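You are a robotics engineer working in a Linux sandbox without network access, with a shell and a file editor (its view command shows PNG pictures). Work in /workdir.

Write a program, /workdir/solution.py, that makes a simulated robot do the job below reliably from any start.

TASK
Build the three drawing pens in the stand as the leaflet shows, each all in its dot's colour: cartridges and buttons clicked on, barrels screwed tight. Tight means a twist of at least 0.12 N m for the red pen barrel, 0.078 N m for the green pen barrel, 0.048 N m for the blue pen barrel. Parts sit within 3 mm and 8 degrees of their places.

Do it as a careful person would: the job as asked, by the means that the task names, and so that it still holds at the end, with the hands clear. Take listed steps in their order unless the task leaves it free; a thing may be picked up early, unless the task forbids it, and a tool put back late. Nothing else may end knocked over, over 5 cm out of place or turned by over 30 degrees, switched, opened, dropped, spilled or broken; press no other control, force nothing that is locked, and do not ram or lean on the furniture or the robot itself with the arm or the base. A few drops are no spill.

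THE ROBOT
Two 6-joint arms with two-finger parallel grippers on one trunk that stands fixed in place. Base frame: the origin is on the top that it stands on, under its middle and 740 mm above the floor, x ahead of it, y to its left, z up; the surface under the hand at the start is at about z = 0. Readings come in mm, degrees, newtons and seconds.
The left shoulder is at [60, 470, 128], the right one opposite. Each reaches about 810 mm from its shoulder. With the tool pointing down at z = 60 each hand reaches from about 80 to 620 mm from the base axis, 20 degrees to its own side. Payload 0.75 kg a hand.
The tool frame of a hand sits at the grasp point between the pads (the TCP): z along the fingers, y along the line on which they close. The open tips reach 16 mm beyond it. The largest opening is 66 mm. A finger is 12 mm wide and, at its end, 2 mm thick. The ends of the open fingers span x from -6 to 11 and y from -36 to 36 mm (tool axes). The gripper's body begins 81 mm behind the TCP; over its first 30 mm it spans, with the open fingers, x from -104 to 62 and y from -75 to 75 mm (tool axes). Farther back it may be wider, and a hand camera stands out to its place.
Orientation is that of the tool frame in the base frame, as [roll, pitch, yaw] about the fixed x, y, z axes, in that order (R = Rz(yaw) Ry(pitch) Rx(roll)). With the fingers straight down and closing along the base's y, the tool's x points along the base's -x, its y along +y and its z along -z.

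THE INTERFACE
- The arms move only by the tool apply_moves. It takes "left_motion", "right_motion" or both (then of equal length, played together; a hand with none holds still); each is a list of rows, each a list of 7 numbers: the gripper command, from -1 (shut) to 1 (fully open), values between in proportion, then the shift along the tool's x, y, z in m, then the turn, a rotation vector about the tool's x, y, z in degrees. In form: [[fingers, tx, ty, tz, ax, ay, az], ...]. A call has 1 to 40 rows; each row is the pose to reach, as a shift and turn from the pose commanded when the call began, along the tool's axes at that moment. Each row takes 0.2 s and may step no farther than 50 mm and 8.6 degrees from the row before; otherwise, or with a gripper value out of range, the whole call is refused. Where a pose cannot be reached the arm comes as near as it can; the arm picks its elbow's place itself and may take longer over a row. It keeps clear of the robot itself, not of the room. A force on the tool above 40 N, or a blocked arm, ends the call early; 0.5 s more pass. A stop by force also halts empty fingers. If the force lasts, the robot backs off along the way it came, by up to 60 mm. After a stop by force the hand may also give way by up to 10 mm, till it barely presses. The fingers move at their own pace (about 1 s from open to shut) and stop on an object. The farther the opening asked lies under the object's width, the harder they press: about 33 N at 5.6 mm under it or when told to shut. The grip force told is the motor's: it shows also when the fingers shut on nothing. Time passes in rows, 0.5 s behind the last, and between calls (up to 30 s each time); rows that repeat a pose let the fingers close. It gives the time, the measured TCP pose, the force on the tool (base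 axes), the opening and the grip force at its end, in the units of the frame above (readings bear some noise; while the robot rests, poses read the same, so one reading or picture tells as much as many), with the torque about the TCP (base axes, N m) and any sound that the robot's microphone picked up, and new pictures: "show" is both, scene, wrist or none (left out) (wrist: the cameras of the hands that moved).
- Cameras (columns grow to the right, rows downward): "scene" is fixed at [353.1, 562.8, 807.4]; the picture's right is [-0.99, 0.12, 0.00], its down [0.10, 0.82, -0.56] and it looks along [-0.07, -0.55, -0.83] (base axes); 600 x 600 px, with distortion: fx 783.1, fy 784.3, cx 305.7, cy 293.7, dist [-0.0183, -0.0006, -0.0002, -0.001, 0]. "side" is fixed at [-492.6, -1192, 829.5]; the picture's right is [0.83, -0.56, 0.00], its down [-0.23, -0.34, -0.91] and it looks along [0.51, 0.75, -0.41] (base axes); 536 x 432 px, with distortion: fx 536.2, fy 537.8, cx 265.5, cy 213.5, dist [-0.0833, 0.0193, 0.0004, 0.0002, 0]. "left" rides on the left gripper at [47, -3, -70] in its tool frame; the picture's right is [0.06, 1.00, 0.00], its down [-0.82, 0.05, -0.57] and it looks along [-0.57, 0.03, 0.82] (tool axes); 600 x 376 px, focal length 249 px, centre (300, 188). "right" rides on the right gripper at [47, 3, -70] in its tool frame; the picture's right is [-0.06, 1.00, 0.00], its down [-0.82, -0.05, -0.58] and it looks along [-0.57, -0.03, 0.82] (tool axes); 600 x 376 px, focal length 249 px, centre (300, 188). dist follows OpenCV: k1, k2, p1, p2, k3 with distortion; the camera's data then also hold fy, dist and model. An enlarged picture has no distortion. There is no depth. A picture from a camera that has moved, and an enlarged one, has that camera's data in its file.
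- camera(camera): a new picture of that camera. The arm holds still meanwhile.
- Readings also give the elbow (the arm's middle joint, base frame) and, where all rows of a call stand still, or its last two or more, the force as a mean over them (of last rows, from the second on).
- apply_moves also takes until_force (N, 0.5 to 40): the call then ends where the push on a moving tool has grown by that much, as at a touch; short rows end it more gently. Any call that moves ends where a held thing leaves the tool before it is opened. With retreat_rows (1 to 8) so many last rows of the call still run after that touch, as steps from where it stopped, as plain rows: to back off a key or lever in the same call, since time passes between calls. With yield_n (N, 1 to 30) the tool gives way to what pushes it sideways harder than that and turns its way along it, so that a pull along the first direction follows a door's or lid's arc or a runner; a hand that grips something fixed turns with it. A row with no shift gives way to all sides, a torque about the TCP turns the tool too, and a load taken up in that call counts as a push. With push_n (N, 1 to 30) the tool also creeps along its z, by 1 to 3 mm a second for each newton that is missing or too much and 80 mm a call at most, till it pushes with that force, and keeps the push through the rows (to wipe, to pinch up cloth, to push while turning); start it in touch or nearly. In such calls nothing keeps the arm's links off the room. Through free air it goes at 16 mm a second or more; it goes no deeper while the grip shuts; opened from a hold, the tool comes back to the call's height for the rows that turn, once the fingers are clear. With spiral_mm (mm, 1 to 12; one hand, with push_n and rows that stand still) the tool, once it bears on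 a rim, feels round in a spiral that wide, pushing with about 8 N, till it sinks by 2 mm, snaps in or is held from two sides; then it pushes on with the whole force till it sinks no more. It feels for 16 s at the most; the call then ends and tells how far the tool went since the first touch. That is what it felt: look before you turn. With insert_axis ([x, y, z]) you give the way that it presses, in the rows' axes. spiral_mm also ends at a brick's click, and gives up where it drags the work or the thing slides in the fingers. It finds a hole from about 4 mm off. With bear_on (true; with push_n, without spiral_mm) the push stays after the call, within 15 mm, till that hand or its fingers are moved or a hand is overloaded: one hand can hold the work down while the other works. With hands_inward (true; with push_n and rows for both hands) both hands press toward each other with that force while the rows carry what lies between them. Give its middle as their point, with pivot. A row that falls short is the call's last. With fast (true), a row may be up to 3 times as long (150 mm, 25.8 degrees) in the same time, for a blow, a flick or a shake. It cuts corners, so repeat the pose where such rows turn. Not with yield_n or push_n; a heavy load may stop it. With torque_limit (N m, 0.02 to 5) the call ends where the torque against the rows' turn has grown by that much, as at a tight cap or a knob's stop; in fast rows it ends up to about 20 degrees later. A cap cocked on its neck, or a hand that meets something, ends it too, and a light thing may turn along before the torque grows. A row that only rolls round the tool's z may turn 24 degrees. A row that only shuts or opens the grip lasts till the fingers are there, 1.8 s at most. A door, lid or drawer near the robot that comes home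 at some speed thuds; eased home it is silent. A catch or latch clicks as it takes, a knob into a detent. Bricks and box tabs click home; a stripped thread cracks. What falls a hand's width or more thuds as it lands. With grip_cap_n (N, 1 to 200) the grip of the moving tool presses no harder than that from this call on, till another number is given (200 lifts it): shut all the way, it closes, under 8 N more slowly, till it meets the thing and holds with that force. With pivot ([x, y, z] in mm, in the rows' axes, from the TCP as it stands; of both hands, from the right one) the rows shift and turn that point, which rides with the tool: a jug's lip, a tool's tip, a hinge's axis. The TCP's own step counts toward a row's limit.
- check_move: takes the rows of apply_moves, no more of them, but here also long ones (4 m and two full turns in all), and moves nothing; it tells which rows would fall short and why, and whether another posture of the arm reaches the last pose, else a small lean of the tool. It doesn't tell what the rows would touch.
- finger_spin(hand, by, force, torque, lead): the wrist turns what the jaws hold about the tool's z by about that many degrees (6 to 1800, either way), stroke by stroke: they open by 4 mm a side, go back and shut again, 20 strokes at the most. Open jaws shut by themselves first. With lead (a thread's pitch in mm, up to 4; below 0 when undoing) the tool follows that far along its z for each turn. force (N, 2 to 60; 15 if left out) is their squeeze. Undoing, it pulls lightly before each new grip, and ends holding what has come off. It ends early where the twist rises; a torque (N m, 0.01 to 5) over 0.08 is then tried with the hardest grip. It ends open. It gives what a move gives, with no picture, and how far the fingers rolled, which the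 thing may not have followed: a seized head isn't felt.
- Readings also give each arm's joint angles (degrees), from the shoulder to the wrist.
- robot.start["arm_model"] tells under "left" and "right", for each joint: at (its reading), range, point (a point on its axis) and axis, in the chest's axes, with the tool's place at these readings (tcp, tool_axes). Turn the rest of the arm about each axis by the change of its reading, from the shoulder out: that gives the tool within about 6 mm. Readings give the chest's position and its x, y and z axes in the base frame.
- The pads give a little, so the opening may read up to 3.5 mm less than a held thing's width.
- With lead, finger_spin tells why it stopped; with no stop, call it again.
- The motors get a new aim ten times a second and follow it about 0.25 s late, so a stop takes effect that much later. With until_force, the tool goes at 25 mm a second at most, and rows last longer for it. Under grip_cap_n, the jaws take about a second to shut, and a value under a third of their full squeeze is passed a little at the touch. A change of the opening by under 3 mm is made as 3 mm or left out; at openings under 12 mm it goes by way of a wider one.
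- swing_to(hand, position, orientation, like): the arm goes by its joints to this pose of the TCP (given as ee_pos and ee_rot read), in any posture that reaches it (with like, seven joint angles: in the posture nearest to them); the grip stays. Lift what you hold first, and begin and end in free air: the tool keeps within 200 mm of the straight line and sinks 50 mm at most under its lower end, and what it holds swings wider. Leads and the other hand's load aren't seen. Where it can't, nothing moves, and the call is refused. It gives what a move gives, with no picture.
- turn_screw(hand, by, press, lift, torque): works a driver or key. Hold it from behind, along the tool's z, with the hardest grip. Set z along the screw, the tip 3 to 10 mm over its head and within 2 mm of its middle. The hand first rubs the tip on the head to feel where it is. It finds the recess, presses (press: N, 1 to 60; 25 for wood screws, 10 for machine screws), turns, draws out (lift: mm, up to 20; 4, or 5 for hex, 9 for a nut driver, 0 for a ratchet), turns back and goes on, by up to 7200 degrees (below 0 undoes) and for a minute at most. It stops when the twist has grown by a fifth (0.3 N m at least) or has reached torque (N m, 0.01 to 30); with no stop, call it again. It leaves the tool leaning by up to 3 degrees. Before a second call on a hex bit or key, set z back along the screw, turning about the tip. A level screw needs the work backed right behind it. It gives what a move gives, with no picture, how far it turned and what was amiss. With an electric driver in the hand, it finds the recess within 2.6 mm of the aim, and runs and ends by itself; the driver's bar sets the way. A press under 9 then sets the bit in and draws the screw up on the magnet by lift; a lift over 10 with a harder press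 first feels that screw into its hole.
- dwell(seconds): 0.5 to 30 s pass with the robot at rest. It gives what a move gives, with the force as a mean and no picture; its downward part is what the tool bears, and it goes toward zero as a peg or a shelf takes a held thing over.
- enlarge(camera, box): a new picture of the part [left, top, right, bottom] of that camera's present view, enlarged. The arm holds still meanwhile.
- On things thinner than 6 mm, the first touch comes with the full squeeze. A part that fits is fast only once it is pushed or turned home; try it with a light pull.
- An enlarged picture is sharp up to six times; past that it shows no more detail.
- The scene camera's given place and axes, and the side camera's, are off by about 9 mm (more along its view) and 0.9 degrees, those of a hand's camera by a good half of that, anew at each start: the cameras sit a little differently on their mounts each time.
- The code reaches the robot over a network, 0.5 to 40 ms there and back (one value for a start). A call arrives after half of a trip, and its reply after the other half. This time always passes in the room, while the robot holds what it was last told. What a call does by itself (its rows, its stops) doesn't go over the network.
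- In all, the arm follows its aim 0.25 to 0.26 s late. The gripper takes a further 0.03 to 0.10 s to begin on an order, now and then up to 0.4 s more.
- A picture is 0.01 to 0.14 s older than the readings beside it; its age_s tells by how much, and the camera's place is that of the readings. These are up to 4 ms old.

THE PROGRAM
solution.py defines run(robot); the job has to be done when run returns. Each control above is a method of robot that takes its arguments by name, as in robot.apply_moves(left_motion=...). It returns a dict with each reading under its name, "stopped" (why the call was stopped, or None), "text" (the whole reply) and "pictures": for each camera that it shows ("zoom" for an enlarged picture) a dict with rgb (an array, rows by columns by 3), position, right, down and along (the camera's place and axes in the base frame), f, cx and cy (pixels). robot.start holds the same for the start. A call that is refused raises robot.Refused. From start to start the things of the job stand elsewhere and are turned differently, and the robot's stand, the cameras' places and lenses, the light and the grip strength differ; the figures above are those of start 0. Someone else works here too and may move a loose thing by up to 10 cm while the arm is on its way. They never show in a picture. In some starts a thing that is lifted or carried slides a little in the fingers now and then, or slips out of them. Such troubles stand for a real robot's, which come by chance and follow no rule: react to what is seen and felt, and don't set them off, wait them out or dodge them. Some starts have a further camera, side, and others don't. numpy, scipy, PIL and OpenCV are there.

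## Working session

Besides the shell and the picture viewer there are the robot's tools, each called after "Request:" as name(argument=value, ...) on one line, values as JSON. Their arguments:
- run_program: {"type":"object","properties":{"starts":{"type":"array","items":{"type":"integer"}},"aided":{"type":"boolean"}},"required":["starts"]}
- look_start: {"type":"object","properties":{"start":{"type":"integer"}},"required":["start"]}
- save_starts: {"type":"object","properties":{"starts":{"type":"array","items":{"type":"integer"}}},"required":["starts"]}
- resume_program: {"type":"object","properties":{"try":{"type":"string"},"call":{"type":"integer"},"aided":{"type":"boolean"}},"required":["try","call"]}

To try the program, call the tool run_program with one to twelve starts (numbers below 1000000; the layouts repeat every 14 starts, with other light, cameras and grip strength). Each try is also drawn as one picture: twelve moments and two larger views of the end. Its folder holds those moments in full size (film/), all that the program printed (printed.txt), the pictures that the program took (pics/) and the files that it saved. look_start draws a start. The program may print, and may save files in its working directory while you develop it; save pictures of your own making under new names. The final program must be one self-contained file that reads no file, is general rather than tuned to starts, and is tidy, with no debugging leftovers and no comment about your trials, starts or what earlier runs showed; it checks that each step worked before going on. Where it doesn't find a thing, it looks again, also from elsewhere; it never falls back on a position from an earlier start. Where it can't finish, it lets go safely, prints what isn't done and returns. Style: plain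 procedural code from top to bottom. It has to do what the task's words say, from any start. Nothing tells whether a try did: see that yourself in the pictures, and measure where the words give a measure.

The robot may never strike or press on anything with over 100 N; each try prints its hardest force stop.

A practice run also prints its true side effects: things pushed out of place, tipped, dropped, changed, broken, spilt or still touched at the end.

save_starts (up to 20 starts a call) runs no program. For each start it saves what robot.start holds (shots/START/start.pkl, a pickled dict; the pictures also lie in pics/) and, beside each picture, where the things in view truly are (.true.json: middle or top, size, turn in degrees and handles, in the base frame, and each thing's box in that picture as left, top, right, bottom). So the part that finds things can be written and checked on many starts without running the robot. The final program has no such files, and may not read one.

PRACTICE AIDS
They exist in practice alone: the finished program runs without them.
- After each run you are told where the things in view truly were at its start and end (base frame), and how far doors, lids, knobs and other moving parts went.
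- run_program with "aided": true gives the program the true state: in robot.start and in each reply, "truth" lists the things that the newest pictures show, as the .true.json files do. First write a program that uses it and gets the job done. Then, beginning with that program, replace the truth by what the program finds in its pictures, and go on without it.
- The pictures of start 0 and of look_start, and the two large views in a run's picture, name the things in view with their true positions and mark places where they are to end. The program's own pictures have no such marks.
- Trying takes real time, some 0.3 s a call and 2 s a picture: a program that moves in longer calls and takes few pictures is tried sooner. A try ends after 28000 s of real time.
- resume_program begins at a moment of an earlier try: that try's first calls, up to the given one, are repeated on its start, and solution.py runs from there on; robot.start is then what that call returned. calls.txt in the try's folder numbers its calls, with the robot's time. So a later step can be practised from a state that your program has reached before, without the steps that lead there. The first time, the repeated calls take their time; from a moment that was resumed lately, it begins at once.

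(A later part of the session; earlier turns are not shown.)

```bash
cd /workdir && cat src/c_parts.py
```

```text
# ---------------------------------------------------------------- the parts

def piece(skin, *rings, corners=24):
    """A convex piece of a part, from the (z, radius) of its rings."""
    turns = np.radians(90 + np.arange(corners) * 360 / corners)
    points = np.vstack([np.c_[radius * np.cos(turns), radius * np.sin(turns), np.full(corners, z)]
                        for z, radius in rings])
    return Record(skin=skin, points=points, middle=(rings[0][0] + rings[-1][0]) / 2)


# seat:    the height of the part's origin once it is built in
# lead_in: how far above its seat the part is clear of what it goes on
# entry:   how far above its seat it can land on a rim; sink: how much lower it has to be to count as entered
# tilts, heights: the hand's tilts and the heights on the part at which it is held to be built in
NIB = Record(kind="nib unit", low=-20.0, high=35.0, middle=11.0, radius=8.7, rest=7.5,
             seat=39.0, lead_in=29.0, entry=9.0, sink=1.4, push=9, clicks=False, proud=1.5,
             tilts=(45, 50), heights=(16.5,), spare_heights=(11.0, 6.0, 16.0),
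             bounds=((-20, 0, 4.5), (0, 22, 8.2), (22, 35, 4.5)),
             pieces=(piece("colour", (0, 7.3), (1.5, 8.66), (22, 8.66), corners=6),
                     piece("black", (-14, 1.5), (-5.5, 4.7), (0, 5.2)), piece("black", (22, 4.8), (28, 4.8)),
                     piece("black", (28, 2.3), (34, 2.3), (35, 1.5))))
CARTRIDGE = Record(kind="cartridge", low=0.0, high=48.0, middle=28.0, radius=4.5, rest=4.5,
                   seat=67.0, lead_in=7.0, entry=7.0, sink=1.6, push=21, clicks=True, proud=1.5,
                   tilts=(0, 15, 30, 45, 50, -15, -30, -60), heights=(34.0,), spare_heights=(24.0, 34.0, 14.0),
                   bounds=((0, 48, 4.5),),
                   pieces=(piece("colour", (8, 4.4), (46, 4.4), (48, 2.8)), piece("pale", (0, 4.4), (8, 4.4))))
BARREL = Record(kind="barrel", low=0.0, high=78.0, middle=38.0, radius=7.0, rest=7.0,
                seat=61.0, lead_in=54.0, entry=54.0, sink=2.5, push=6, clicks=False, proud=7.5,
                tilts=(0, 15, 30, 45, 50, -15, -30, -60), heights=(56.0,), spare_heights=(39.0, 25.0, 53.0),
                bounds=((0, 78, 7.0),),
                pieces=(piece("colour", (4, 7.0), (72, 7.0)), piece("pale", (0, 7.0), (4, 7.0)),
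                        piece("black", (72, 4.3), (76.7, 4.3), (78, 3.0))))
BUTTON = Record(kind="button", low=0.0, high=15.0, middle=7.5, radius=7.0, rest=7.0,
                seat=133.0, lead_in=6.0, entry=6.0, sink=2.0, push=15, clicks=True, proud=1.5,
                tilts=(0, 15, 30, 45, 50, -15, -30, -60), heights=(9.5, 12.0), spare_heights=(7.5, 11.0),
                bounds=((0, 15, 7.0),),
                pieces=(piece("colour", (0, 7.1), (13.5, 7.1), (15, 5.9)), piece("black", (-0.1, 4.5))))
SHAPES = (NIB, CARTRIDGE, BARREL, BUTTON)

# How far a part may be from where it is expected: along, then about its own x, y and z.
STANDING = np.array([5, 5, 0.7, 0.7, 0.7, 0.01])
LYING = np.array([0.7, 5, 5, 20, 2, 0.01])
LEANING = np.array([5, 5, 5, 15, 15, 15])


def lying(shape, middle, heading):
    """The pose of a part that lies on its side, with its upper end toward the heading."""
    place = (middle[0], middle[1], floor_at(middle) + shape.rest)
    return frame(place, (0, 0, heading)) @ pitch(90) @ frame((0, 0, -shape.middle))


def is_lying(pose):
    return abs(pose[2, 2]) < 0.8


def flipped(shape, pose):
    return pose @ frame((0, 0, shape.middle)) @ pitch(180) @ frame((0, 0, -shape.middle))


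def middle_of(shape, pose):
    return carry(pose, (0, 0, shape.middle))


def corners_of(shape, pose):
    return carry(pose, np.vstack([body.points[::3] for body in shape.pieces]))


def seat_of(part):
    return frame((SOCKET_X, ROWS[job.order.index(part.colour)], part.shape.seat), (0, 0, 30))


def part_below(part):
    stage = [shape.kind for shape in SHAPES].index(part.shape.kind)
    return job.parts[part.colour, SHAPES[stage - 1].kind] if stage else None


def missing():
    held = [arm.held[0] for arm in job.arms if arm.held is not None]
    return [part for part in job.parts.values() if part.pose is None and not any(part is load for load in held)]


# ---------------------------------------------------------------- fitting a part to pictures

def outline(shape, pose, view):
    """For each piece, points a millimetre apart on its outline, and their normals into the piece."""
    eye = carry(inv(pose), view.pose[:3, 3])
    step = view.f / norm(eye - (0, 0, shape.middle))
    hulls = []
    for body in shape.pieces:
        pixels = project(view, carry(pose, body.points))
        order = cv2.convexHull(pixels.astype(np.float32), returnPoints=False).ravel()
        sides = pixels[np.roll(order, -1)] - pixels[order]
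        hulls.append(Record(body=body, order=order, pixels=pixels[order], lengths=norm(sides, axis=1),
                            inward=unit(sides)[:, ::-1] * (-1, 1)))
    for hull in hulls:
        run = np.r_[0, np.cumsum(hull.lengths)]
        places = np.arange(step / 2, run[-1], step)
        side = np.searchsorted(run, places) - 1
        share = ((places - run[side]) / hull.lengths[side])[:, None]
        corners = hull.body.points[hull.order]
        points = corners[side] * (1 - share) + np.roll(corners, -1, axis=0)[side] * share
        pixels = project(view, carry(pose, points))
        free = np.ones(len(points), bool)
        for other in hulls:
            inside = ((pixels[:, None] - other.pixels) * other.inward).sum(2).min(1) > -0.3 * step
            beyond = (eye[2] - points[:, 2]) * (other.body.middle - hull.body.middle) > 0
            free &= ~(inside & beyond)
        yield hull.body.skin, points[free], hull.inward[side][free]


def find_edges(part, pose, view, solids, shift, width):
    """The picture's edges within width of the part's outline, and how much of that outline is in sight."""
    eye = view.pose[:3, 3]
    scale = view.f / norm(middle_of(part.shape, pose) - eye)
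    found, in_sight, cut_off = [np.zeros((0, 8))], 0, 0
    for skin, points, normals in outline(part.shape, pose, view):
        placed = carry(pose, points)
        pixels = project(view, placed) + shift * scale
        framed = in_picture(view, pixels) & ~blocked(eye, placed, view.hands)
        shown = framed & ~blocked(eye, placed, solids)
        in_sight, cut_off = in_sight + shown.sum(), cut_off + (~framed).sum()
        if shown.any():
            points, pixels, normals = points[shown], pixels[shown], normals[shown]
            offsets, there = edges_across(view, part.colour if skin == "colour" else skin, pixels, normals,
                                          max(width * scale, 2.0), scale)
            found.append(np.c_[points, pixels + offsets[:, None] * normals, normals, offsets][there])
    found = np.vstack(found)
    return Record(points=found[:, :3], pixels=found[:, 3:5], normals=found[:, 5:7], scale=scale, in_sight=in_sight,
                  cut_off=cut_off, agreeing=(np.abs(found[:, 7]) < 0.4 * scale + 0.4).sum())


def fit_part(part, views, guess, spread, pivot=None, widths=(4.0, 2.5, 1.5, 1.0)):
    """Moves the part about a point on its axis until its outline lies on the pictures' edges."""
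    loads = [box for arm in job.arms if arm.held is not None and arm.held[0] is not part
             for box in boxes_round(arm.held[0].shape, tool_pose(arm) @ arm.held[1])]
    solids = box_planes(obstacles([other for other in job.parts.values() if other is part or (
        other.begun and other.colour == part.colour and other.shape.seat < part.shape.seat)]))
    solids = np.vstack([solids, box_planes(stack(loads))]) if loads else solids
    about = frame((0, 0, part.shape.middle if pivot is None else pivot))
    spread = np.r_[spread, np.repeat([view.doubt for view in views], 2)]

    def placed(values):
        return guess @ about @ nudge(values[:6]) @ inv(about)

    def edges_at(values, width):
        return [find_edges(part, placed(values), view, solids, shift, width)
                for view, shift in zip(views, values[6:].reshape(-1, 2))]

    def misses(values):
        pose = placed(values)
        return np.concatenate([(((project(view, carry(pose, edge.points)) - edge.pixels) / edge.scale + shift)
                                * edge.normals).sum(1)
                               for view, edge, shift in zip(views, edges, values[6:].reshape(-1, 2))])

    change = np.zeros(len(spread))
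    for reach in widths:
        edges = edges_at(change, reach)
        change = robust_fit(misses, change, spread, max(0.2, reach / 4))[0]
    agreeing, in_sight, cut_off = np.array([(e.agreeing, e.in_sight, e.cut_off) for e in edges_at(change, 0.8)]).T
    share = agreeing.sum() / (in_sight.sum() + 4)
    return Record(part=part, pose=placed(change), share=share, score=agreeing.sum() * share ** 2,
                  shares=agreeing / (in_sight + 4), whole=cut_off.sum() < 0.2 * in_sight.sum(),
                  shifts=change[6:].reshape(-1, 2))


NO_FIT = Record(share=0, score=0, shares=np.zeros(1), whole=False)


def best_fit(fits):
    return max(fits, key=lambda fit: fit.score, default=NO_FIT)


def fit_resting(views, guesses):
    """The best of the guesses (part, pose) for a part that stands or lies; with two views it may also lean."""
    def refit(part, pose, **options):
        fit = fit_part(part, views, pose, LYING if is_lying(pose) else STANDING, **options)
        fit.score *= 1.25 if pose[2, 2] > 0.8 else 1.0
        return fit

    rough = sorted((refit(*guess, widths=(5.0, 3.0)) for guess in guesses), key=lambda fit: -fit.score)[:4]
    fits = [refit(fit.part, pose) for fit in rough for pose in (fit.pose, flipped(fit.part.shape, fit.pose))
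            if pose is fit.pose or is_lying(pose) or fit.part.shape is BUTTON]
    firm = best_fit(fits)
    if len(views) < 2 or not fits or firm.shares.min() > 0.8:
        return firm
    seen = best_fit(fit_part(fit.part, views[:1], fit.pose, LEANING) for fit in fits)
    nearer = unit(views[0].pose[:3, 3] - middle_of(seen.part.shape, seen.pose))
    leaning = best_fit(fit_part(seen.part, views, frame(step * nearer) @ seen.pose, LEANING, widths=(5, 4, 3, 2, 1))
                       for step in (-5, 0, 5, 10, 15))
    return leaning if leaning.score > 1.3 * firm.score else firm


# ---------------------------------------------------------------- finding the parts

def guesses_for(part, view, blob):
    """Poses of the part that would show as this patch of colour."""
    shape, centre = part.shape, blob.mean(0)
    poses = []
    for level in {top for *_, top in FIXTURES}:
        upright, flat = on_level(view, centre, level + shape.middle), on_level(view, blob, level + shape.rest)
        if floor_at(upright) == level and shape is not NIB:
            poses.append(frame(upright - (0, 0, shape.middle)))
        if floor_at(flat.mean(0)) == level:
            longest = bearing(np.linalg.eigh(np.cov(flat[:, :2].T))[1][:, 1])
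            turns = range(0, 180, 30) if shape is NIB or shape is BUTTON else (0,)
            poses += [lying(shape, flat.mean(0), longest + turn) for turn in turns]
    places = [frame(hole) for hole in RACK_HOLES if shape is CARTRIDGE or shape is BARREL]
    places += [raised(seat_of(part), rise) for rise in (0, 4, 8) if part.begun]
    for pose in places:
        middle = middle_of(shape, pose)
        if norm(on_level(view, centre, middle[2]) - middle) < 30:
            poses.append(pose)
    return [(part, pose) for pose in poses]


def unexplained(view, colour, blob):
    """What is left of a patch without the dots and the parts whose places are known."""
    known = [corners_of(part.shape, part.pose) for part in job.parts.values()
             if part.colour == colour and part.pose is not None]
    known.append(piece(colour, (0, 9.0)).points + DOTS[job.order.index(colour)])
    mask = np.zeros(view.rgb.shape[:2], np.uint8)
    for points in known:
        cv2.fillConvexPoly(mask, cv2.convexHull(project(view, points).astype(np.int32)), 1)
    columns, rows = blob.astype(int).T
    return blob[cv2.dilate(mask, np.ones((7, 7), np.uint8))[rows, columns] == 0]


def spot_parts(arm):
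    """Takes a close look at each patch of colour in the hand's view that may be a missing part."""
    view = snap(arm)[0]
    gauge(arm, view)
    eye, screens = view.pose[:3, 3], np.vstack([box_planes(stack([leaflet_box()])), view.hands])
    for colour in COLOURS:
        for blob in blobs(view, colour):
            wanted = [part for part in missing() if part.colour == colour]
            blob = unexplained(view, colour, blob)
            if not wanted or len(blob) < 14 or not in_picture(view, blob).all():
                continue
            spots = on_level(view, blob, BOARD_TOP + 7)
            spot = spots.mean(0)
            if norm(spot - eye) > 480 or np.ptp(spots, axis=0).max() > 170 or blocked(eye, spot[None], screens)[0]:
                continue
            close = zoom(arm.side, view, spots, 22.0)
            fit = fit_resting([close], [guess for part in wanted for guess in guesses_for(part, view, blob)])
            if fit.whole and fit.share > 0.55 and fit.score > 18:
                fit.part.pose, fit.part.view = fit.pose, close
    return view


def lookouts(spots):
    """Postures from which a hand looks down on the table, each with the spots that it sees well from there."""
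    found, solids = [], box_planes(obstacles())
    for arm, x, y in itertools.product(job.arms, (-90, 70), (-280, -100, 100, 280)):
        steep = [q for q, way in viewpoints(arm, np.array([x, y, BOARD_TOP]), 290, 70.0) if way[2] < -0.8]
        for q in steep[::len(steep) // 20 + 1]:
            tool = tool_pose(arm, q)
            local = carry(inv(tool @ arm.mount), spots)
            eye = carry(tool, arm.mount[:3, 3])
            seen = np.all(np.abs(local[:, :2]) < local[:, 2:] * (1.05, 0.62), axis=1)
            seen &= (norm(local, axis=1) < 420) & (unit(spots - eye)[:, 2] < -0.65)
            seen[seen] = ~blocked(eye, spots[seen], np.vstack([solids, hand_planes(tool, FULL_OPENING - 12)]))
            found.append(Record(arm=arm, q=q, seen=seen))
    return found


def search():
    """Looks over the table from place to place, first round where a part was lost, until none is missing."""
    spots = np.array([(x, y, floor_at((x, y)) + 10) for x in range(-250, 160, 25) for y in range(-450, 451, 25)])
    weights = np.where(spots[:, 2] > BOARD_TOP, 1.0, 0.2)
    for part in missing():
        if part.last_seen is not None:
            weights += 12 * np.exp(-norm(spots[:, :2] - part.last_seen[:2], axis=1) / 70)
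    options = lookouts(spots)
    for _ in range(14):
        if not missing():
            return
        best = max(options, key=lambda o: weights[o.seen].sum() * (1 - 0.1 * effort(o.arm, o.q)))
        options = [o for o in options if o.arm is not best.arm or np.abs(o.q - best.q).max() > 12]
        weights[best.seen] *= 0.2
        park(other_arm(best.arm))
        best.arm.grip = FULL_OPENING
        travel(best.arm, best.q, 45.0)
        spot_parts(best.arm)


def lose(part, pose):
    part.last_seen, part.pose, part.view = middle_of(part.shape, pose), None, None


def look_again(arm, part):
    """Measures a resting part from close by, together with the picture that it was found in; else looks round."""
    close = look_at([arm], corners_of(part.shape, part.pose))[0][0]
    close.doubt = 0.3
    guesses = [(part, part.pose)]
    for blob in blobs(close, part.colour)[:1]:
        guesses += guesses_for(part, close, blob[::5])
    if part.view is not None:
        part.view.doubt = 2.0
        fit = fit_resting([close, part.view], guesses)
        if fit.shares.min() > 0.5:
            part.pose = fit.pose
            return
    fit = fit_resting([close], guesses)
    if fit.share > 0.55 and fit.score > 15:
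        part.pose, part.view = fit.pose, close
    else:
        lose(part, part.pose)
        spot_parts(arm)
```

```bash
cd /workdir && cat src/e_plan.py
```

```text
# ---------------------------------------------------------------- planning grips

RISE = 45.0


def hold(shape, tilt, height, on_floor):
    """The tool's pose in a part's frame; on a lying part the fingers end short of the floor."""
    slant = np.radians(tilt)
    depth = 6.0
    if on_floor:
        depth = min(depth, (shape.rest - 1.6 - 5.1 * abs(np.cos(slant))) / max(abs(np.sin(slant)), 0.01))
    return frame((0, 0, height)) @ pitch(180 + tilt) @ frame((-PAD_X, 0, depth - FINGER_TIP[2]))


def gape(shape):
    return 2 * shape.radius + 9


def turns_of(shape):
    return range(0, 360, 60 if shape is NIB else 10)


def turned_like(pose, model, step=0.01):
    """The pose turned about its own z, by a multiple of step, to come nearest to the model."""
    between = inv(pose) @ model
    angle = bearing((between[0, 0] + between[1, 1], between[1, 0] - between[0, 1]))
    return pose @ spin(step * round(angle / step))


def merit(arm, tool, shape, boxes, rise=RISE):
    """How well the hand can come straight down to the pose: up to 0 with room all round, or None."""
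    q = joints_for(arm, tool, 1.0)
    above = None if q is None else joints_for(arm, raised(tool, rise), 1.0)
    if above is None or np.abs(above - q).max() > 45:
        return None
    balls = arm_balls(arm, q, gape(shape)) + (0, 0, 3, 0)
    balls[2 * len(FINGER_BALLS):, 3] += 4
    room = gaps(balls, boxes).min()
    if room < 1.2:
        return None
    spare = np.minimum(np.minimum(q, above) - JOINT_LOW, JOINT_HIGH - np.maximum(q, above)) * (1, 1, 0.4, 1, 0.6, 2)
    return -max(0.0, 3.6 - room) * 3 - max(0.0, 12 - spare.min()) / 4 - (abs(q[3]) + abs(q[5]) / 3) / 300


def best_of(options):
    return max((option for option in options if option is not None and option.merit is not None),
               key=lambda option: option.merit, default=None)


def best_turn(arm, shape, pose, grip, boxes, turns, rise=RISE):
    """The turn of the pose about its axis at which the grip suits the arm best."""
    options = []
    for turn in turns:
        turned = pose @ spin(turn)
        value = merit(arm, turned @ grip, shape, boxes, rise)
        if value is not None:
            options.append(Record(pose=turned, merit=value - 8 * abs(turned[2, 1]) * is_lying(pose)))
    return best_of(options)


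def turns_to_take(shape, pose, slants=(0,)):
    """Turns about a resting part's axis; on a lying part they leave both fingers about level."""
    if not is_lying(pose):
        return turns_of(shape)
    level = np.degrees(np.arctan2(pose[2, 1], pose[2, 0]))
    return [level + half + slant for half in (0, 180) for slant in slants]


def ways_to_build_in(part, on_floor, boxes):
    """Each arm and grip that can bring the part into its place, with the best of the turns it may have there."""
    shape, found = part.shape, []
    for arm, tilt, height in itertools.product(job.arms, shape.tilts, shape.heights):
        grip = hold(shape, tilt, height, on_floor)
        seat = best_turn(arm, shape, seat_of(part), grip, boxes, turns_of(shape), shape.lead_in + 18)
        if seat is not None:
            cost = abs(tilt) / 40 + (tilt < 0) + 0.3 * (height != shape.heights[0])
            found.append(Record(arm=arm, grip=grip, place=seat.pose, merit=seat.merit - cost))
    return found


def direct_move(part, pose, ways, boxes):
    """The best of the ways to build the part in by which it can also be taken from the pose."""
    plans = []
    for way in ways:
        take = best_turn(way.arm, part.shape, pose, way.grip, boxes, turns_to_take(part.shape, pose))
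        if take is not None:
            plans.append(Record(arm=way.arm, grip=way.grip, take=take.pose, place=way.place, final=True,
                                merit=way.merit + take.merit))
    return best_of(plans)


def free_spots(part, boxes):
    """Poses on the front of the board from which the part can go straight to its place, the best first."""
    shape, spots = part.shape, []
    ways = {flat: sorted(ways_to_build_in(part, flat, boxes), key=lambda way: -way.merit)[:4] for flat in (True, False)}
    for x, y in itertools.product((-95, -120), range(-300, 301, 50)):
        poses = [lying(shape, (x, y), heading) for heading in range(0, 360, 20)]
        for pose in poses + [frame((x, y, BOARD_TOP))] * (shape is not NIB):
            axis = carry(pose, np.outer(np.linspace(shape.low, shape.high, 5), (0, 0, 1)))
            if gaps(np.c_[axis[:, :2], np.full((5, 2), (BOARD_TOP + 21, 20))], boxes).min() > 0:
                onward = direct_move(part, pose, ways[is_lying(pose)], boxes)
                if onward is not None:
                    spots.append(Record(pose=pose, merit=onward.merit - abs(y - seat_of(part)[1, 3]) / 300))
    return sorted(spots, key=lambda spot: -spot.merit)


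def way_to_put_down(arm, shape, grip, spots, boxes):
    best = None
    for spot in spots:
        if best is not None and spot.merit < best.merit + 0.3:
            break
        put = best_turn(arm, shape, spot.pose, grip, boxes, turns_to_take(shape, spot.pose))
        if put is not None:
            best = best_of([best, Record(pose=put.pose, merit=put.merit + spot.merit)])
    return best


def detour(part, boxes):
    """A move to a free spot, for a part that cannot be taken as it has to be held in the end."""
    shape, pose = part.shape, part.pose
    plans = []
    for arm, tilt, height in itertools.product(job.arms, range(-135, 150, 15), shape.spare_heights):
        grip = hold(shape, tilt, height, abs(tilt) > 30)
        take = best_turn(arm, shape, pose, grip, boxes, turns_to_take(shape, pose, (0, -10, 10, -20, 20)))
        if take is not None:
            cost = abs(take.pose[2] @ grip[:, 2] + 1) * 3 + 0.5 * (height != shape.spare_heights[0])
            plans.append(Record(arm=arm, grip=grip, take=take.pose, final=False, merit=take.merit - cost))
    plans = sorted(plans, key=lambda plan: -plan.merit)[:14]
    spots = free_spots(part, boxes) if plans else []
    for plan in plans:
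        put = way_to_put_down(plan.arm, shape, plan.grip, spots, boxes)
        plan.place, plan.merit = (None, None) if put is None else (put.pose, plan.merit + put.merit)
    return best_of(plans)


def plan_move(part):
    """How to take the part to its place; where that is tight or out of reach, to a free spot first."""
    boxes = obstacles([part])
    plan = direct_move(part, part.pose, ways_to_build_in(part, is_lying(part.pose), boxes), boxes)
    if plan is None or (plan.merit < -6 and not part.shifted):
        plan = detour(part, boxes) or plan
    if plan is None:
        raise Setback(f"no hand gets at the {part.name}")
    return plan
```

```bash
cd /workdir && cat src/f_work.py src/g_run.py
```

```text
# ---------------------------------------------------------------- taking and putting down

def rise(arm, height):
    """Lifts the hand straight up, by less where the arm does not reach that high."""
    for share in (1.0, 0.7, 0.4):
        goal = raised(tool_pose(arm), share * height)
        if line_to(arm, goal) is not None:
            slide(arm, goal)
            return
    raise Setback(f"the {arm.side} hand cannot rise")


def let_go(arm):
    part, in_tool = arm.held
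    send(arm, [(arm.aim + arm.q) / 2, arm.q])
    part.pose, part.view, arm.held = tool_pose(arm) @ in_tool, None, None
    set_grip(arm, gape(part.shape))
    rise(arm, RISE)


def approach(part):
    """Brings a hand over the part and makes sure that it still lies as the plan takes it to."""
    for _ in range(5):
        if part.pose is None:
            search()
        if part.pose is None:
            raise Setback(f"the {part.name} is nowhere to be seen")
        plan = plan_move(part)
        park(other_arm(plan.arm))
        plan.arm.grip = gape(part.shape)
        travel(plan.arm, joints_for(plan.arm, raised(plan.take @ plan.grip, RISE)))
        look_again(plan.arm, part)
        if part.pose is not None:
            found = turned_like(part.pose, plan.take)
            moved = norm(middle_of(part.shape, found) - middle_of(part.shape, plan.take))
            if moved < 4 and angle_between(found[:3, 2], plan.take[:3, 2]) < 8:
                plan.take = found
                return plan
    raise Setback(f"the {part.name} does not stay where it was seen")


def pick_up(part):
    plan = approach(part)
    arm, shape, goal = plan.arm, part.shape, plan.take @ plan.grip
    clear = np.clip(corners_of(shape, plan.take)[:, 2].max() - carry(goal, (PAD_X, 0, FINGER_TIP[2]))[2] + 7, 10, RISE)
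    slide(arm, raised(goal, clear))
    settle(arm, raised(goal, clear), within=1.2, height=2.5)
    slide(arm, goal, 6.0)
    if not settle(arm, goal, within=0.9) and norm(six_of(inv(tool_pose(arm)) @ goal)[:3]) > 3:
        raise Setback(f"the fingers do not get round the {part.name}")
    set_grip(arm, 0.0)
    if not 1.35 * shape.radius < arm.opening < 2 * shape.radius + 1.5:
        raise Setback(f"the fingers missed the {part.name}")
    arm.held, part.pose = (part, inv(plan.grip)), None
    rise(arm, RISE + 20 * (shape is BARREL and part.begun))
    return plan


def put_down(arm, place):
    part, in_tool = arm.held
    goal = place @ inv(in_tool)
    travel(arm, joints_for(arm, raised(goal, RISE)))
    slide(arm, raised(goal, 8))
    slide(arm, goal, 4.0)
    settle(arm, goal, within=4.0, tries=3)
    let_go(arm)
    part.shifted = True


# ---------------------------------------------------------------- lining up a held part

def post_watcher(arm, points, posts):
    """Brings the free hand to where its camera sees the points from the side, and not as from earlier posts."""
    watcher, centre = other_arm(arm), np.mean(points, axis=0)
    tool = tool_pose(arm)
    sweep = [joints_for(arm, raised(tool, height)) for height in (-70, -20, 25)]
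    worker = np.vstack([arm_balls(arm, q, 35.0) for q in sweep + [arm.q] if q is not None])
    pen = [part for part in job.parts.values() if part.begun and norm(seat_of(part)[:2, 3] - centre[:2]) < 20]
    solids = np.vstack([box_planes(obstacles(pen)), hand_planes(tool, arm.opening)])
    own_way = unit(centre - carry(tool, arm.mount[:3, 3]))
    watcher.grip, options = FULL_OPENING, []
    for distance in (150, 190, 240, 300):
        for q, way in viewpoints(watcher, centre, distance, 22.0):
            if gap_between(arm_balls(watcher, q, FULL_OPENING), worker) > 35:
                seen = 1 - blocked(centre - distance * way, points, solids).mean()
                fresh = min([1.0] + [0.3 + norm(way - earlier) for earlier in posts])
                value = seen ** 2 * (1 - (way @ own_way) ** 2) * (1 - way[2] ** 2) * fresh / (distance + 200)
                options.append(Record(q=q, way=way, merit=value * (1 - 0.05 * effort(watcher, q))))
    if not options:
        raise Setback("the other hand has no place to watch from")
    best = best_of(options)
    posts.append(best.way)
    travel(watcher, best.q)


def rim_of(pose, height, radius):
    return carry(pose, piece(None, (height, radius), corners=12).points)


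def fit_in_pen(part, views, guess, play):
    """Fits a part of a pen, which may lean about its socket; play is the doubt about its height."""
    spread = np.array([1.0, 1.0, play, 3.0, 3.0, 2.0 if part.shape is NIB else 0.01])
    about = frame((0, 0, STAND_TOP - 4 - part.shape.seat))
    leans = [(0, 0, 0)] + [spin(turn)[:3, 0] * 3 for turn in range(0, 360, 60)]
    best = NO_FIT
    for lean in leans:
        start = guess @ about @ frame(turn=lean) @ inv(about)
        best = best_fit([best, fit_part(part, views, start, spread, about[2, 3], (5.0, 3.0, 2.0, 1.5, 1.0))])
        if best.shares.min() > 0.6:
            break
    return best


def fit_in_hand(arm, views):
    """Fits the held part, which may have slid or swung between the pads."""
    part, in_tool = arm.held
    shape = part.shape
    height = carry(inv(in_tool), (PAD_X, 0, 10))[2]
    about = frame((0, 0, height))
    askew = shape is NIB and arm.opening < 15.2
    spread = np.array([3.0, 1.5, 4.0, 0.7, 5.0, 10.0 if askew else 2.0 if shape is NIB else 0.01])
    best = NO_FIT
    for slip, swing in itertools.product((0, -6, 6, -12, 12), (0, -12, 12)):
        starts = [tool_pose(arm) @ in_tool @ about @ frame((0, 0, slip), (0, swing, 0)) @ inv(about) @ spin(turn)
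                  for turn in ((0, 15, 30, -15) if askew else (0,))]
        best = best_fit([best] + [fit_part(part, views, start, spread, height) for start in starts])
        if best.share > 0.7 and best.shares.min() > 0.5:
            break
    return best


def agree_with(fit, closes, others):
    """Shifts further pictures from the same moment as far as the fit had to shift its own."""
    for close, other, shift in zip(closes, others, fit.shifts):
        other.pose, other.doubt = close.pose @ frame((*-shift, 0)), 0.15


def line_up(arm, place):
    """Measures the held part against what it goes on, with both hands' cameras; gives the pose that it has to take."""
    part, in_tool = arm.held
    below, seat = part_below(part), seat_of(part)
    targets = [corners_of(part.shape, tool_pose(arm) @ in_tool)]
    targets += [corners_of(below.shape, below.pose)] if below else []
    pictures = look_at([arm, other_arm(arm)], *targets)
    if below:
        fit = fit_in_pen(below, pictures[1], below.pose, 1.0)
        if fit.shares.min() < 0.3 or fit.share < 0.4:
            return None
        agree_with(fit, pictures[1], pictures[0])
        below.pose = fit.pose
        mouth = carry(fit.pose, (0, 0, part.shape.seat + part.shape.entry - below.shape.seat))
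        seat[:3, 3] = mouth - (0, 0, part.shape.entry)
    fit = fit_in_hand(arm, pictures[0])
    if fit.share < 0.4:
        return None
    arm.held = part, inv(tool_pose(arm)) @ fit.pose
    return turned_like(seat, place @ inv(in_tool) @ arm.held[1], 60 if part.shape is NIB else 0.01)


# ---------------------------------------------------------------- building a part in

def rates(arm, point):
    """How far a point that rides with the tool moves for a degree of each joint."""
    here = carry(tool_pose(arm), point)
    return np.array([carry(tool_pose(arm, arm.q + 0.01 * step), point) - here for step in np.eye(6)]).T / 0.01


def leaning_aim(arm, q, point, force):
    """The aim at which the soft joints, standing at q, press the point down with the force."""
    sinking = -rates(arm, point)[2]
    torques = force * np.degrees(sinking) / 1000
    return q + np.degrees(torques / STIFFNESS) + np.sign(sinking) * slack(q) * (0, 1, 1, 0, 0, 0)


def peck(arm, place):
    """Sets the held part down lightly on its place; tells whether it went in rather than landing on the rim.

    Joints that turn back jump. So the part is steered over the place by the light joints, and
    lowered by the shoulder alone.
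    """
    part, in_tool = arm.held
    shape, point = part.shape, in_tool[:3, 3]
    mouth = place[:3, 3] + (0, 0, shape.entry)
    hover = raised(place, shape.entry + 5) @ inv(in_tool)
    slide(arm, raised(hover, 3), 6.0)
    slide(arm, hover)
    steady, light = joints_for(arm, hover, -3.0), np.array([0.4, 0, 0, 1, 1, 0])
    for _ in range(16):
        moves, offset = rates(arm, point), mouth - carry(tool_pose(arm), point)
        fall = moves[:, 1] / moves[2, 1]
        miss = (offset - fall * offset[2])[:2]
        if norm(miss) < 0.5:
            break
        step = light * (np.linalg.pinv((moves - np.outer(fall, moves[2]))[:2] * light) @ miss)
        height = moves[2] @ step - offset[2]
        if not 3 < height < 8:
            step[1] = (5 - height) / moves[2, 1]
        aim = arm.q + step + np.sign(step) * slack(arm.q) * (np.abs(step) * norm(moves, axis=0) > 0.15)
        aim[[2, 5]] = steady[[2, 5]]
        send(arm, [aim])
    else:
        return False
    aim, shoulder = arm.q.copy(), np.eye(6)[1]
    aim[[2, 5]] = steady[[2, 5]]
    drop = (offset[2] - 4) / moves[2, 1]
    send(arm, [aim + shoulder * (slack(arm.q)[1] + share * drop) for share in (0.5, 1.0)])
    check_hold(arm)
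    return carry(tool_pose(arm), point)[2] < mouth[2] - shape.sink


def enter(arm, place):
    """Lines the held part up and tries it on its place until it goes in; gives the pose in which it did."""
    part = arm.held[0]
    shape, posts = part.shape, []

    def hover():
        return raised(place, shape.lead_in + 16) @ inv(arm.held[1])

    travel(arm, joints_for(arm, hover()))
    for attempt in range(12):
        slide(arm, hover())
        if attempt % 3 == 0:
            ends = [rim_of(raised(place, shape.lead_in + 16), height, shape.radius) for height in (0, 6)]
            post_watcher(arm, np.vstack(ends + [rim_of(place, shape.entry + 0.5, shape.radius)]), posts)
        measured = line_up(arm, place)
        if measured is None:
            continue
        place = measured
        off = six_of(inv(tool_pose(arm)) @ hover())
        if norm(off[:3]) > 9 or norm(off[3:]) > 6:
            continue
        for turn in (0, 1):
            aside = 0.9 * (attempt > 0) * turn * spin(137 * attempt)[:3, 0]
            if peck(arm, frame(aside) @ place):
                return place
    raise Setback(f"the {part.name} does not go on")


def press_home(arm, place):
    """Presses the entered part straight down, harder step by step; tells whether it clicked."""
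    part, in_tool = arm.held
    shape, clicks = part.shape, job.clicks
    if shape is BARREL:
        place = turned_like(seat_of(part), place)
        slide(arm, raised(place, 7) @ inv(in_tool), 4.0, touching=True)
    for force in range(0, shape.push + 1, 3):
        goal = place.copy()
        goal[2, 3] = (tool_pose(arm) @ in_tool)[2, 3] - 1
        q = joints_for(arm, goal @ inv(in_tool), -5.0)
        reply = send(arm, np.linspace(arm.aim, leaning_aim(arm, arm.q if q is None else q, in_tool[:3, 3], force), 3)[1:])
        check_hold(arm)
        if reply["stopped"] or job.clicks > clicks:
            break
    return job.clicks > clicks


def inspect(arm, part):
    """How far above its seat the part stands, as both hands see it."""
    for _ in range(2):
        views = look_at([arm, other_arm(arm)], corners_of(part.shape, part.pose))[0]
        for view in views:
            view.doubt = min(view.doubt, 1.0)
        fit = fit_in_pen(part, views, part.pose, 4.0)
        if fit.share > 0.45:
            part.pose = fit.pose
            return fit.pose[2, 3] - part.shape.seat
        post_watcher(arm, corners_of(part.shape, part.pose), [])
    lose(part, part.pose)
    raise Setback(f"the {part.name} is not in its place")


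def build_in(part):
    for _ in range(3):
        plan = pick_up(part)
        if plan.final:
            break
        put_down(plan.arm, plan.place)
    else:
        raise Setback(f"the {part.name} cannot be taken the right way")
    arm, shape = plan.arm, part.shape
    part.begun = True
    for _ in range(3):
        if press_home(arm, enter(arm, plan.place)) or not shape.clicks:
            break
        rise(arm, shape.lead_in + 16)
    else:
        raise Setback(f"the {part.name} does not click")
    let_go(arm)
    part.seated = shape.clicks
    part.seated = inspect(arm, part) < shape.proud or shape.clicks
    if not part.seated:
        raise Setback(f"the {part.name} stands too high")


# ---------------------------------------------------------------- screwing a barrel tight

GRIP_HEIGHT, STROKE, STROKE_OPENING = 125.0, 150.0, 32.0


def screwing_pose(arm, part, roll):
    """The tool's pose upright over the pen, with the wrist rolled to the given angle."""
    socket = seat_of(part)[:3, 3]
    out = bearing(socket - carry(arm.base, arm.shoulder))
    return frame((socket[0], socket[1], GRIP_HEIGHT), (0, 0, out)) @ pitch(180) @ spin(roll)


def roll_by(arm, angle, step, **options):
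    count = int(np.ceil(abs(angle) / step))
    return send(arm, [arm.aim + np.eye(6)[5] * angle * (i + 1) / count for i in range(count)], **options)


def grip_barrel(arm, part):
    """Winds the open hand back round the barrel, grips it where it is seen, and stands it upright."""
    upright = screwing_pose(arm, part, -STROKE)
    roll_by(arm, joints_for(arm, upright)[5] - arm.aim[5] - 0.01, 20)
    views = look_at([arm], corners_of(part.shape, part.pose))[0]
    views[0].doubt = 0.2
    fit = fit_in_pen(part, views, part.pose, 1.5)
    if fit.share > 0.4:
        part.pose = fit.pose
    axis = carry(part.pose, (0, 0, GRIP_HEIGHT - part.pose[2, 3]))
    goal = upright @ frame((carry(inv(upright), axis)[0] - 1.0, 0, 0))
    slide(arm, goal)
    settle(arm, goal, within=0.9, height=2.0, tries=4)
    set_grip(arm, 0.0)
    if not 11 < arm.opening < 15.5:
        raise Setback(f"the fingers missed the {part.name}")
    send(arm, [leaning_aim(arm, joints_for(arm, upright @ frame((-0.5, 0, 0))), (0, 0, 0), 3)], rest=1)


def tighten(arm, wanted):
    """Turns on in small steps until the twist is as wanted or the pads slip; gives the highest twist."""
    send(arm, [leaning_aim(arm, arm.q, (0, 0, 0), 3)])
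    peak, since = 0.0, 0
    while peak < wanted and since < 4 and arm.aim[5] < JOINT_HIGH[5] - 3:
        roll_by(arm, 2.5, 2.5, rest=1)
        wound_up = STIFFNESS[5] * np.radians(arm.aim[5] - arm.q[5] - 0.3)
        twist = (wound_up + arm.twist - 0.04) / 2
        peak, since = max(peak, twist), 0 if twist > peak + 0.004 else since + 1
    return peak


def screw_tight(part):
    needed = TIGHT[part.colour]
    boxes = obstacles([part])
    choice = best_of(Record(arm=arm, merit=merit(arm, screwing_pose(arm, part, 0), part.shape, boxes))
                     for arm in job.arms)
    if choice is None:
        raise Setback(f"no hand reaches over the {part.name}")
    arm = choice.arm
    park(other_arm(arm))
    arm.grip = STROKE_OPENING
    start = screwing_pose(arm, part, -STROKE)
    travel(arm, joints_for(arm, raised(start, RISE)))
    slide(arm, start, 6.0)
    peaks = []
    for _ in range(9):
        grip_barrel(arm, part)
        peak = 0.0
        while peak < 0.045 and arm.q[5] < STROKE - 25:
            if not roll_by(arm, STROKE - 10 - arm.aim[5], 6, torque_limit=0.06)["stopped"]:
                break
            peak = tighten(arm, 1.3 * needed + 0.025)
        send(arm, [arm.q])
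        set_grip(arm, STROKE_OPENING)
        peaks += [peak] * (peak > 0.045)
        if peak > 1.3 * needed or len(peaks) == 3:
            break
    rise(arm, RISE)
    post_watcher(arm, rim_of(seat_of(part), 2, 8.0), [])
    if inspect(arm, part) > 1.8 or max(peaks, default=0) < needed:
        raise Setback(f"the {part.name} is not tight")


# ---------------------------------------------------------------- the job

def clear_hand(arm):
    """After a setback: takes the hand up and away, and puts down what it still holds."""
    if arm.held is not None and arm.opening < arm.held[0].shape.radius:
        lose(arm.held[0], tool_pose(arm) @ arm.held[1])
        arm.held = None
    send(arm, [arm.q])
    if arm.held is None and arm.grip < STROKE_OPENING - 10:
        set_grip(arm, max(arm.opening + 8, 18))
    if tool_pose(arm)[2, 3] < 190:
        rise(arm, min(70, 200 - tool_pose(arm)[2, 3]))
    if arm.held is not None:
        part, in_tool = arm.held
        park(other_arm(arm))
        boxes = obstacles()
        spots = free_spots(part, boxes)
        spots += [Record(pose=raised(spot.pose, 4), merit=spot.merit - 8) for spot in spots]
        put = way_to_put_down(arm, part.shape, inv(in_tool), spots, boxes)
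        if put is None:
            raise Setback(f"there is no place to put the {part.name} down")
        put_down(arm, put.pose)


def attempt(step, *arguments):
    """Tries a step, and tells whether it worked; if not, the hands are made ready for another try."""
    try:
        step(*arguments)
        return True
    except (Setback, job.robot.Refused) as trouble:
        print(trouble)
    if step is not clear_hand:
        for arm in sorted(job.arms, key=lambda arm: arm.held is not None):
            attempt(clear_hand, arm) or attempt(clear_hand, arm)
    return False


def get_ready():
    for arm in job.arms[::-1]:
        follow(arm, [np.r_[arm.q[0], PARK[1:]], PARK])
    find_stand()
    for arm in job.arms:
        learn_arm(arm)
        park(arm)


def finish(part):
    if not part.seated:
        build_in(part)
    if part.shape is BARREL:
        screw_tight(part)
    part.done = True


def run(robot):
    job.robot, job.stand, job.clicks = robot, np.eye(4), 0
    job.parts = {(colour, shape.kind): Record(colour=colour, shape=shape, name=f"{colour} {shape.kind}", pose=None,
                                              view=None, last_seen=None, shifted=False, begun=False, seated=False,
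                                              done=False)
                 for shape in SHAPES for colour in COLOURS}
    job.arms = [make_arm(side) for side in ("left", "right")]
    if attempt(get_ready) or attempt(get_ready):
        attempt(search)
        for shape, _, colour in itertools.product(SHAPES, range(5), COLOURS):
            part = job.parts[colour, shape.kind]
            if not part.done and (shape is NIB or part_below(part).done):
                attempt(finish, part)
    for arm in job.arms:
        attempt(park, arm)
    undone = [part.name for part in job.parts.values() if not part.done]
    print("Not built in: " + ", ".join(undone) if undone else "All three pens are built.")
```

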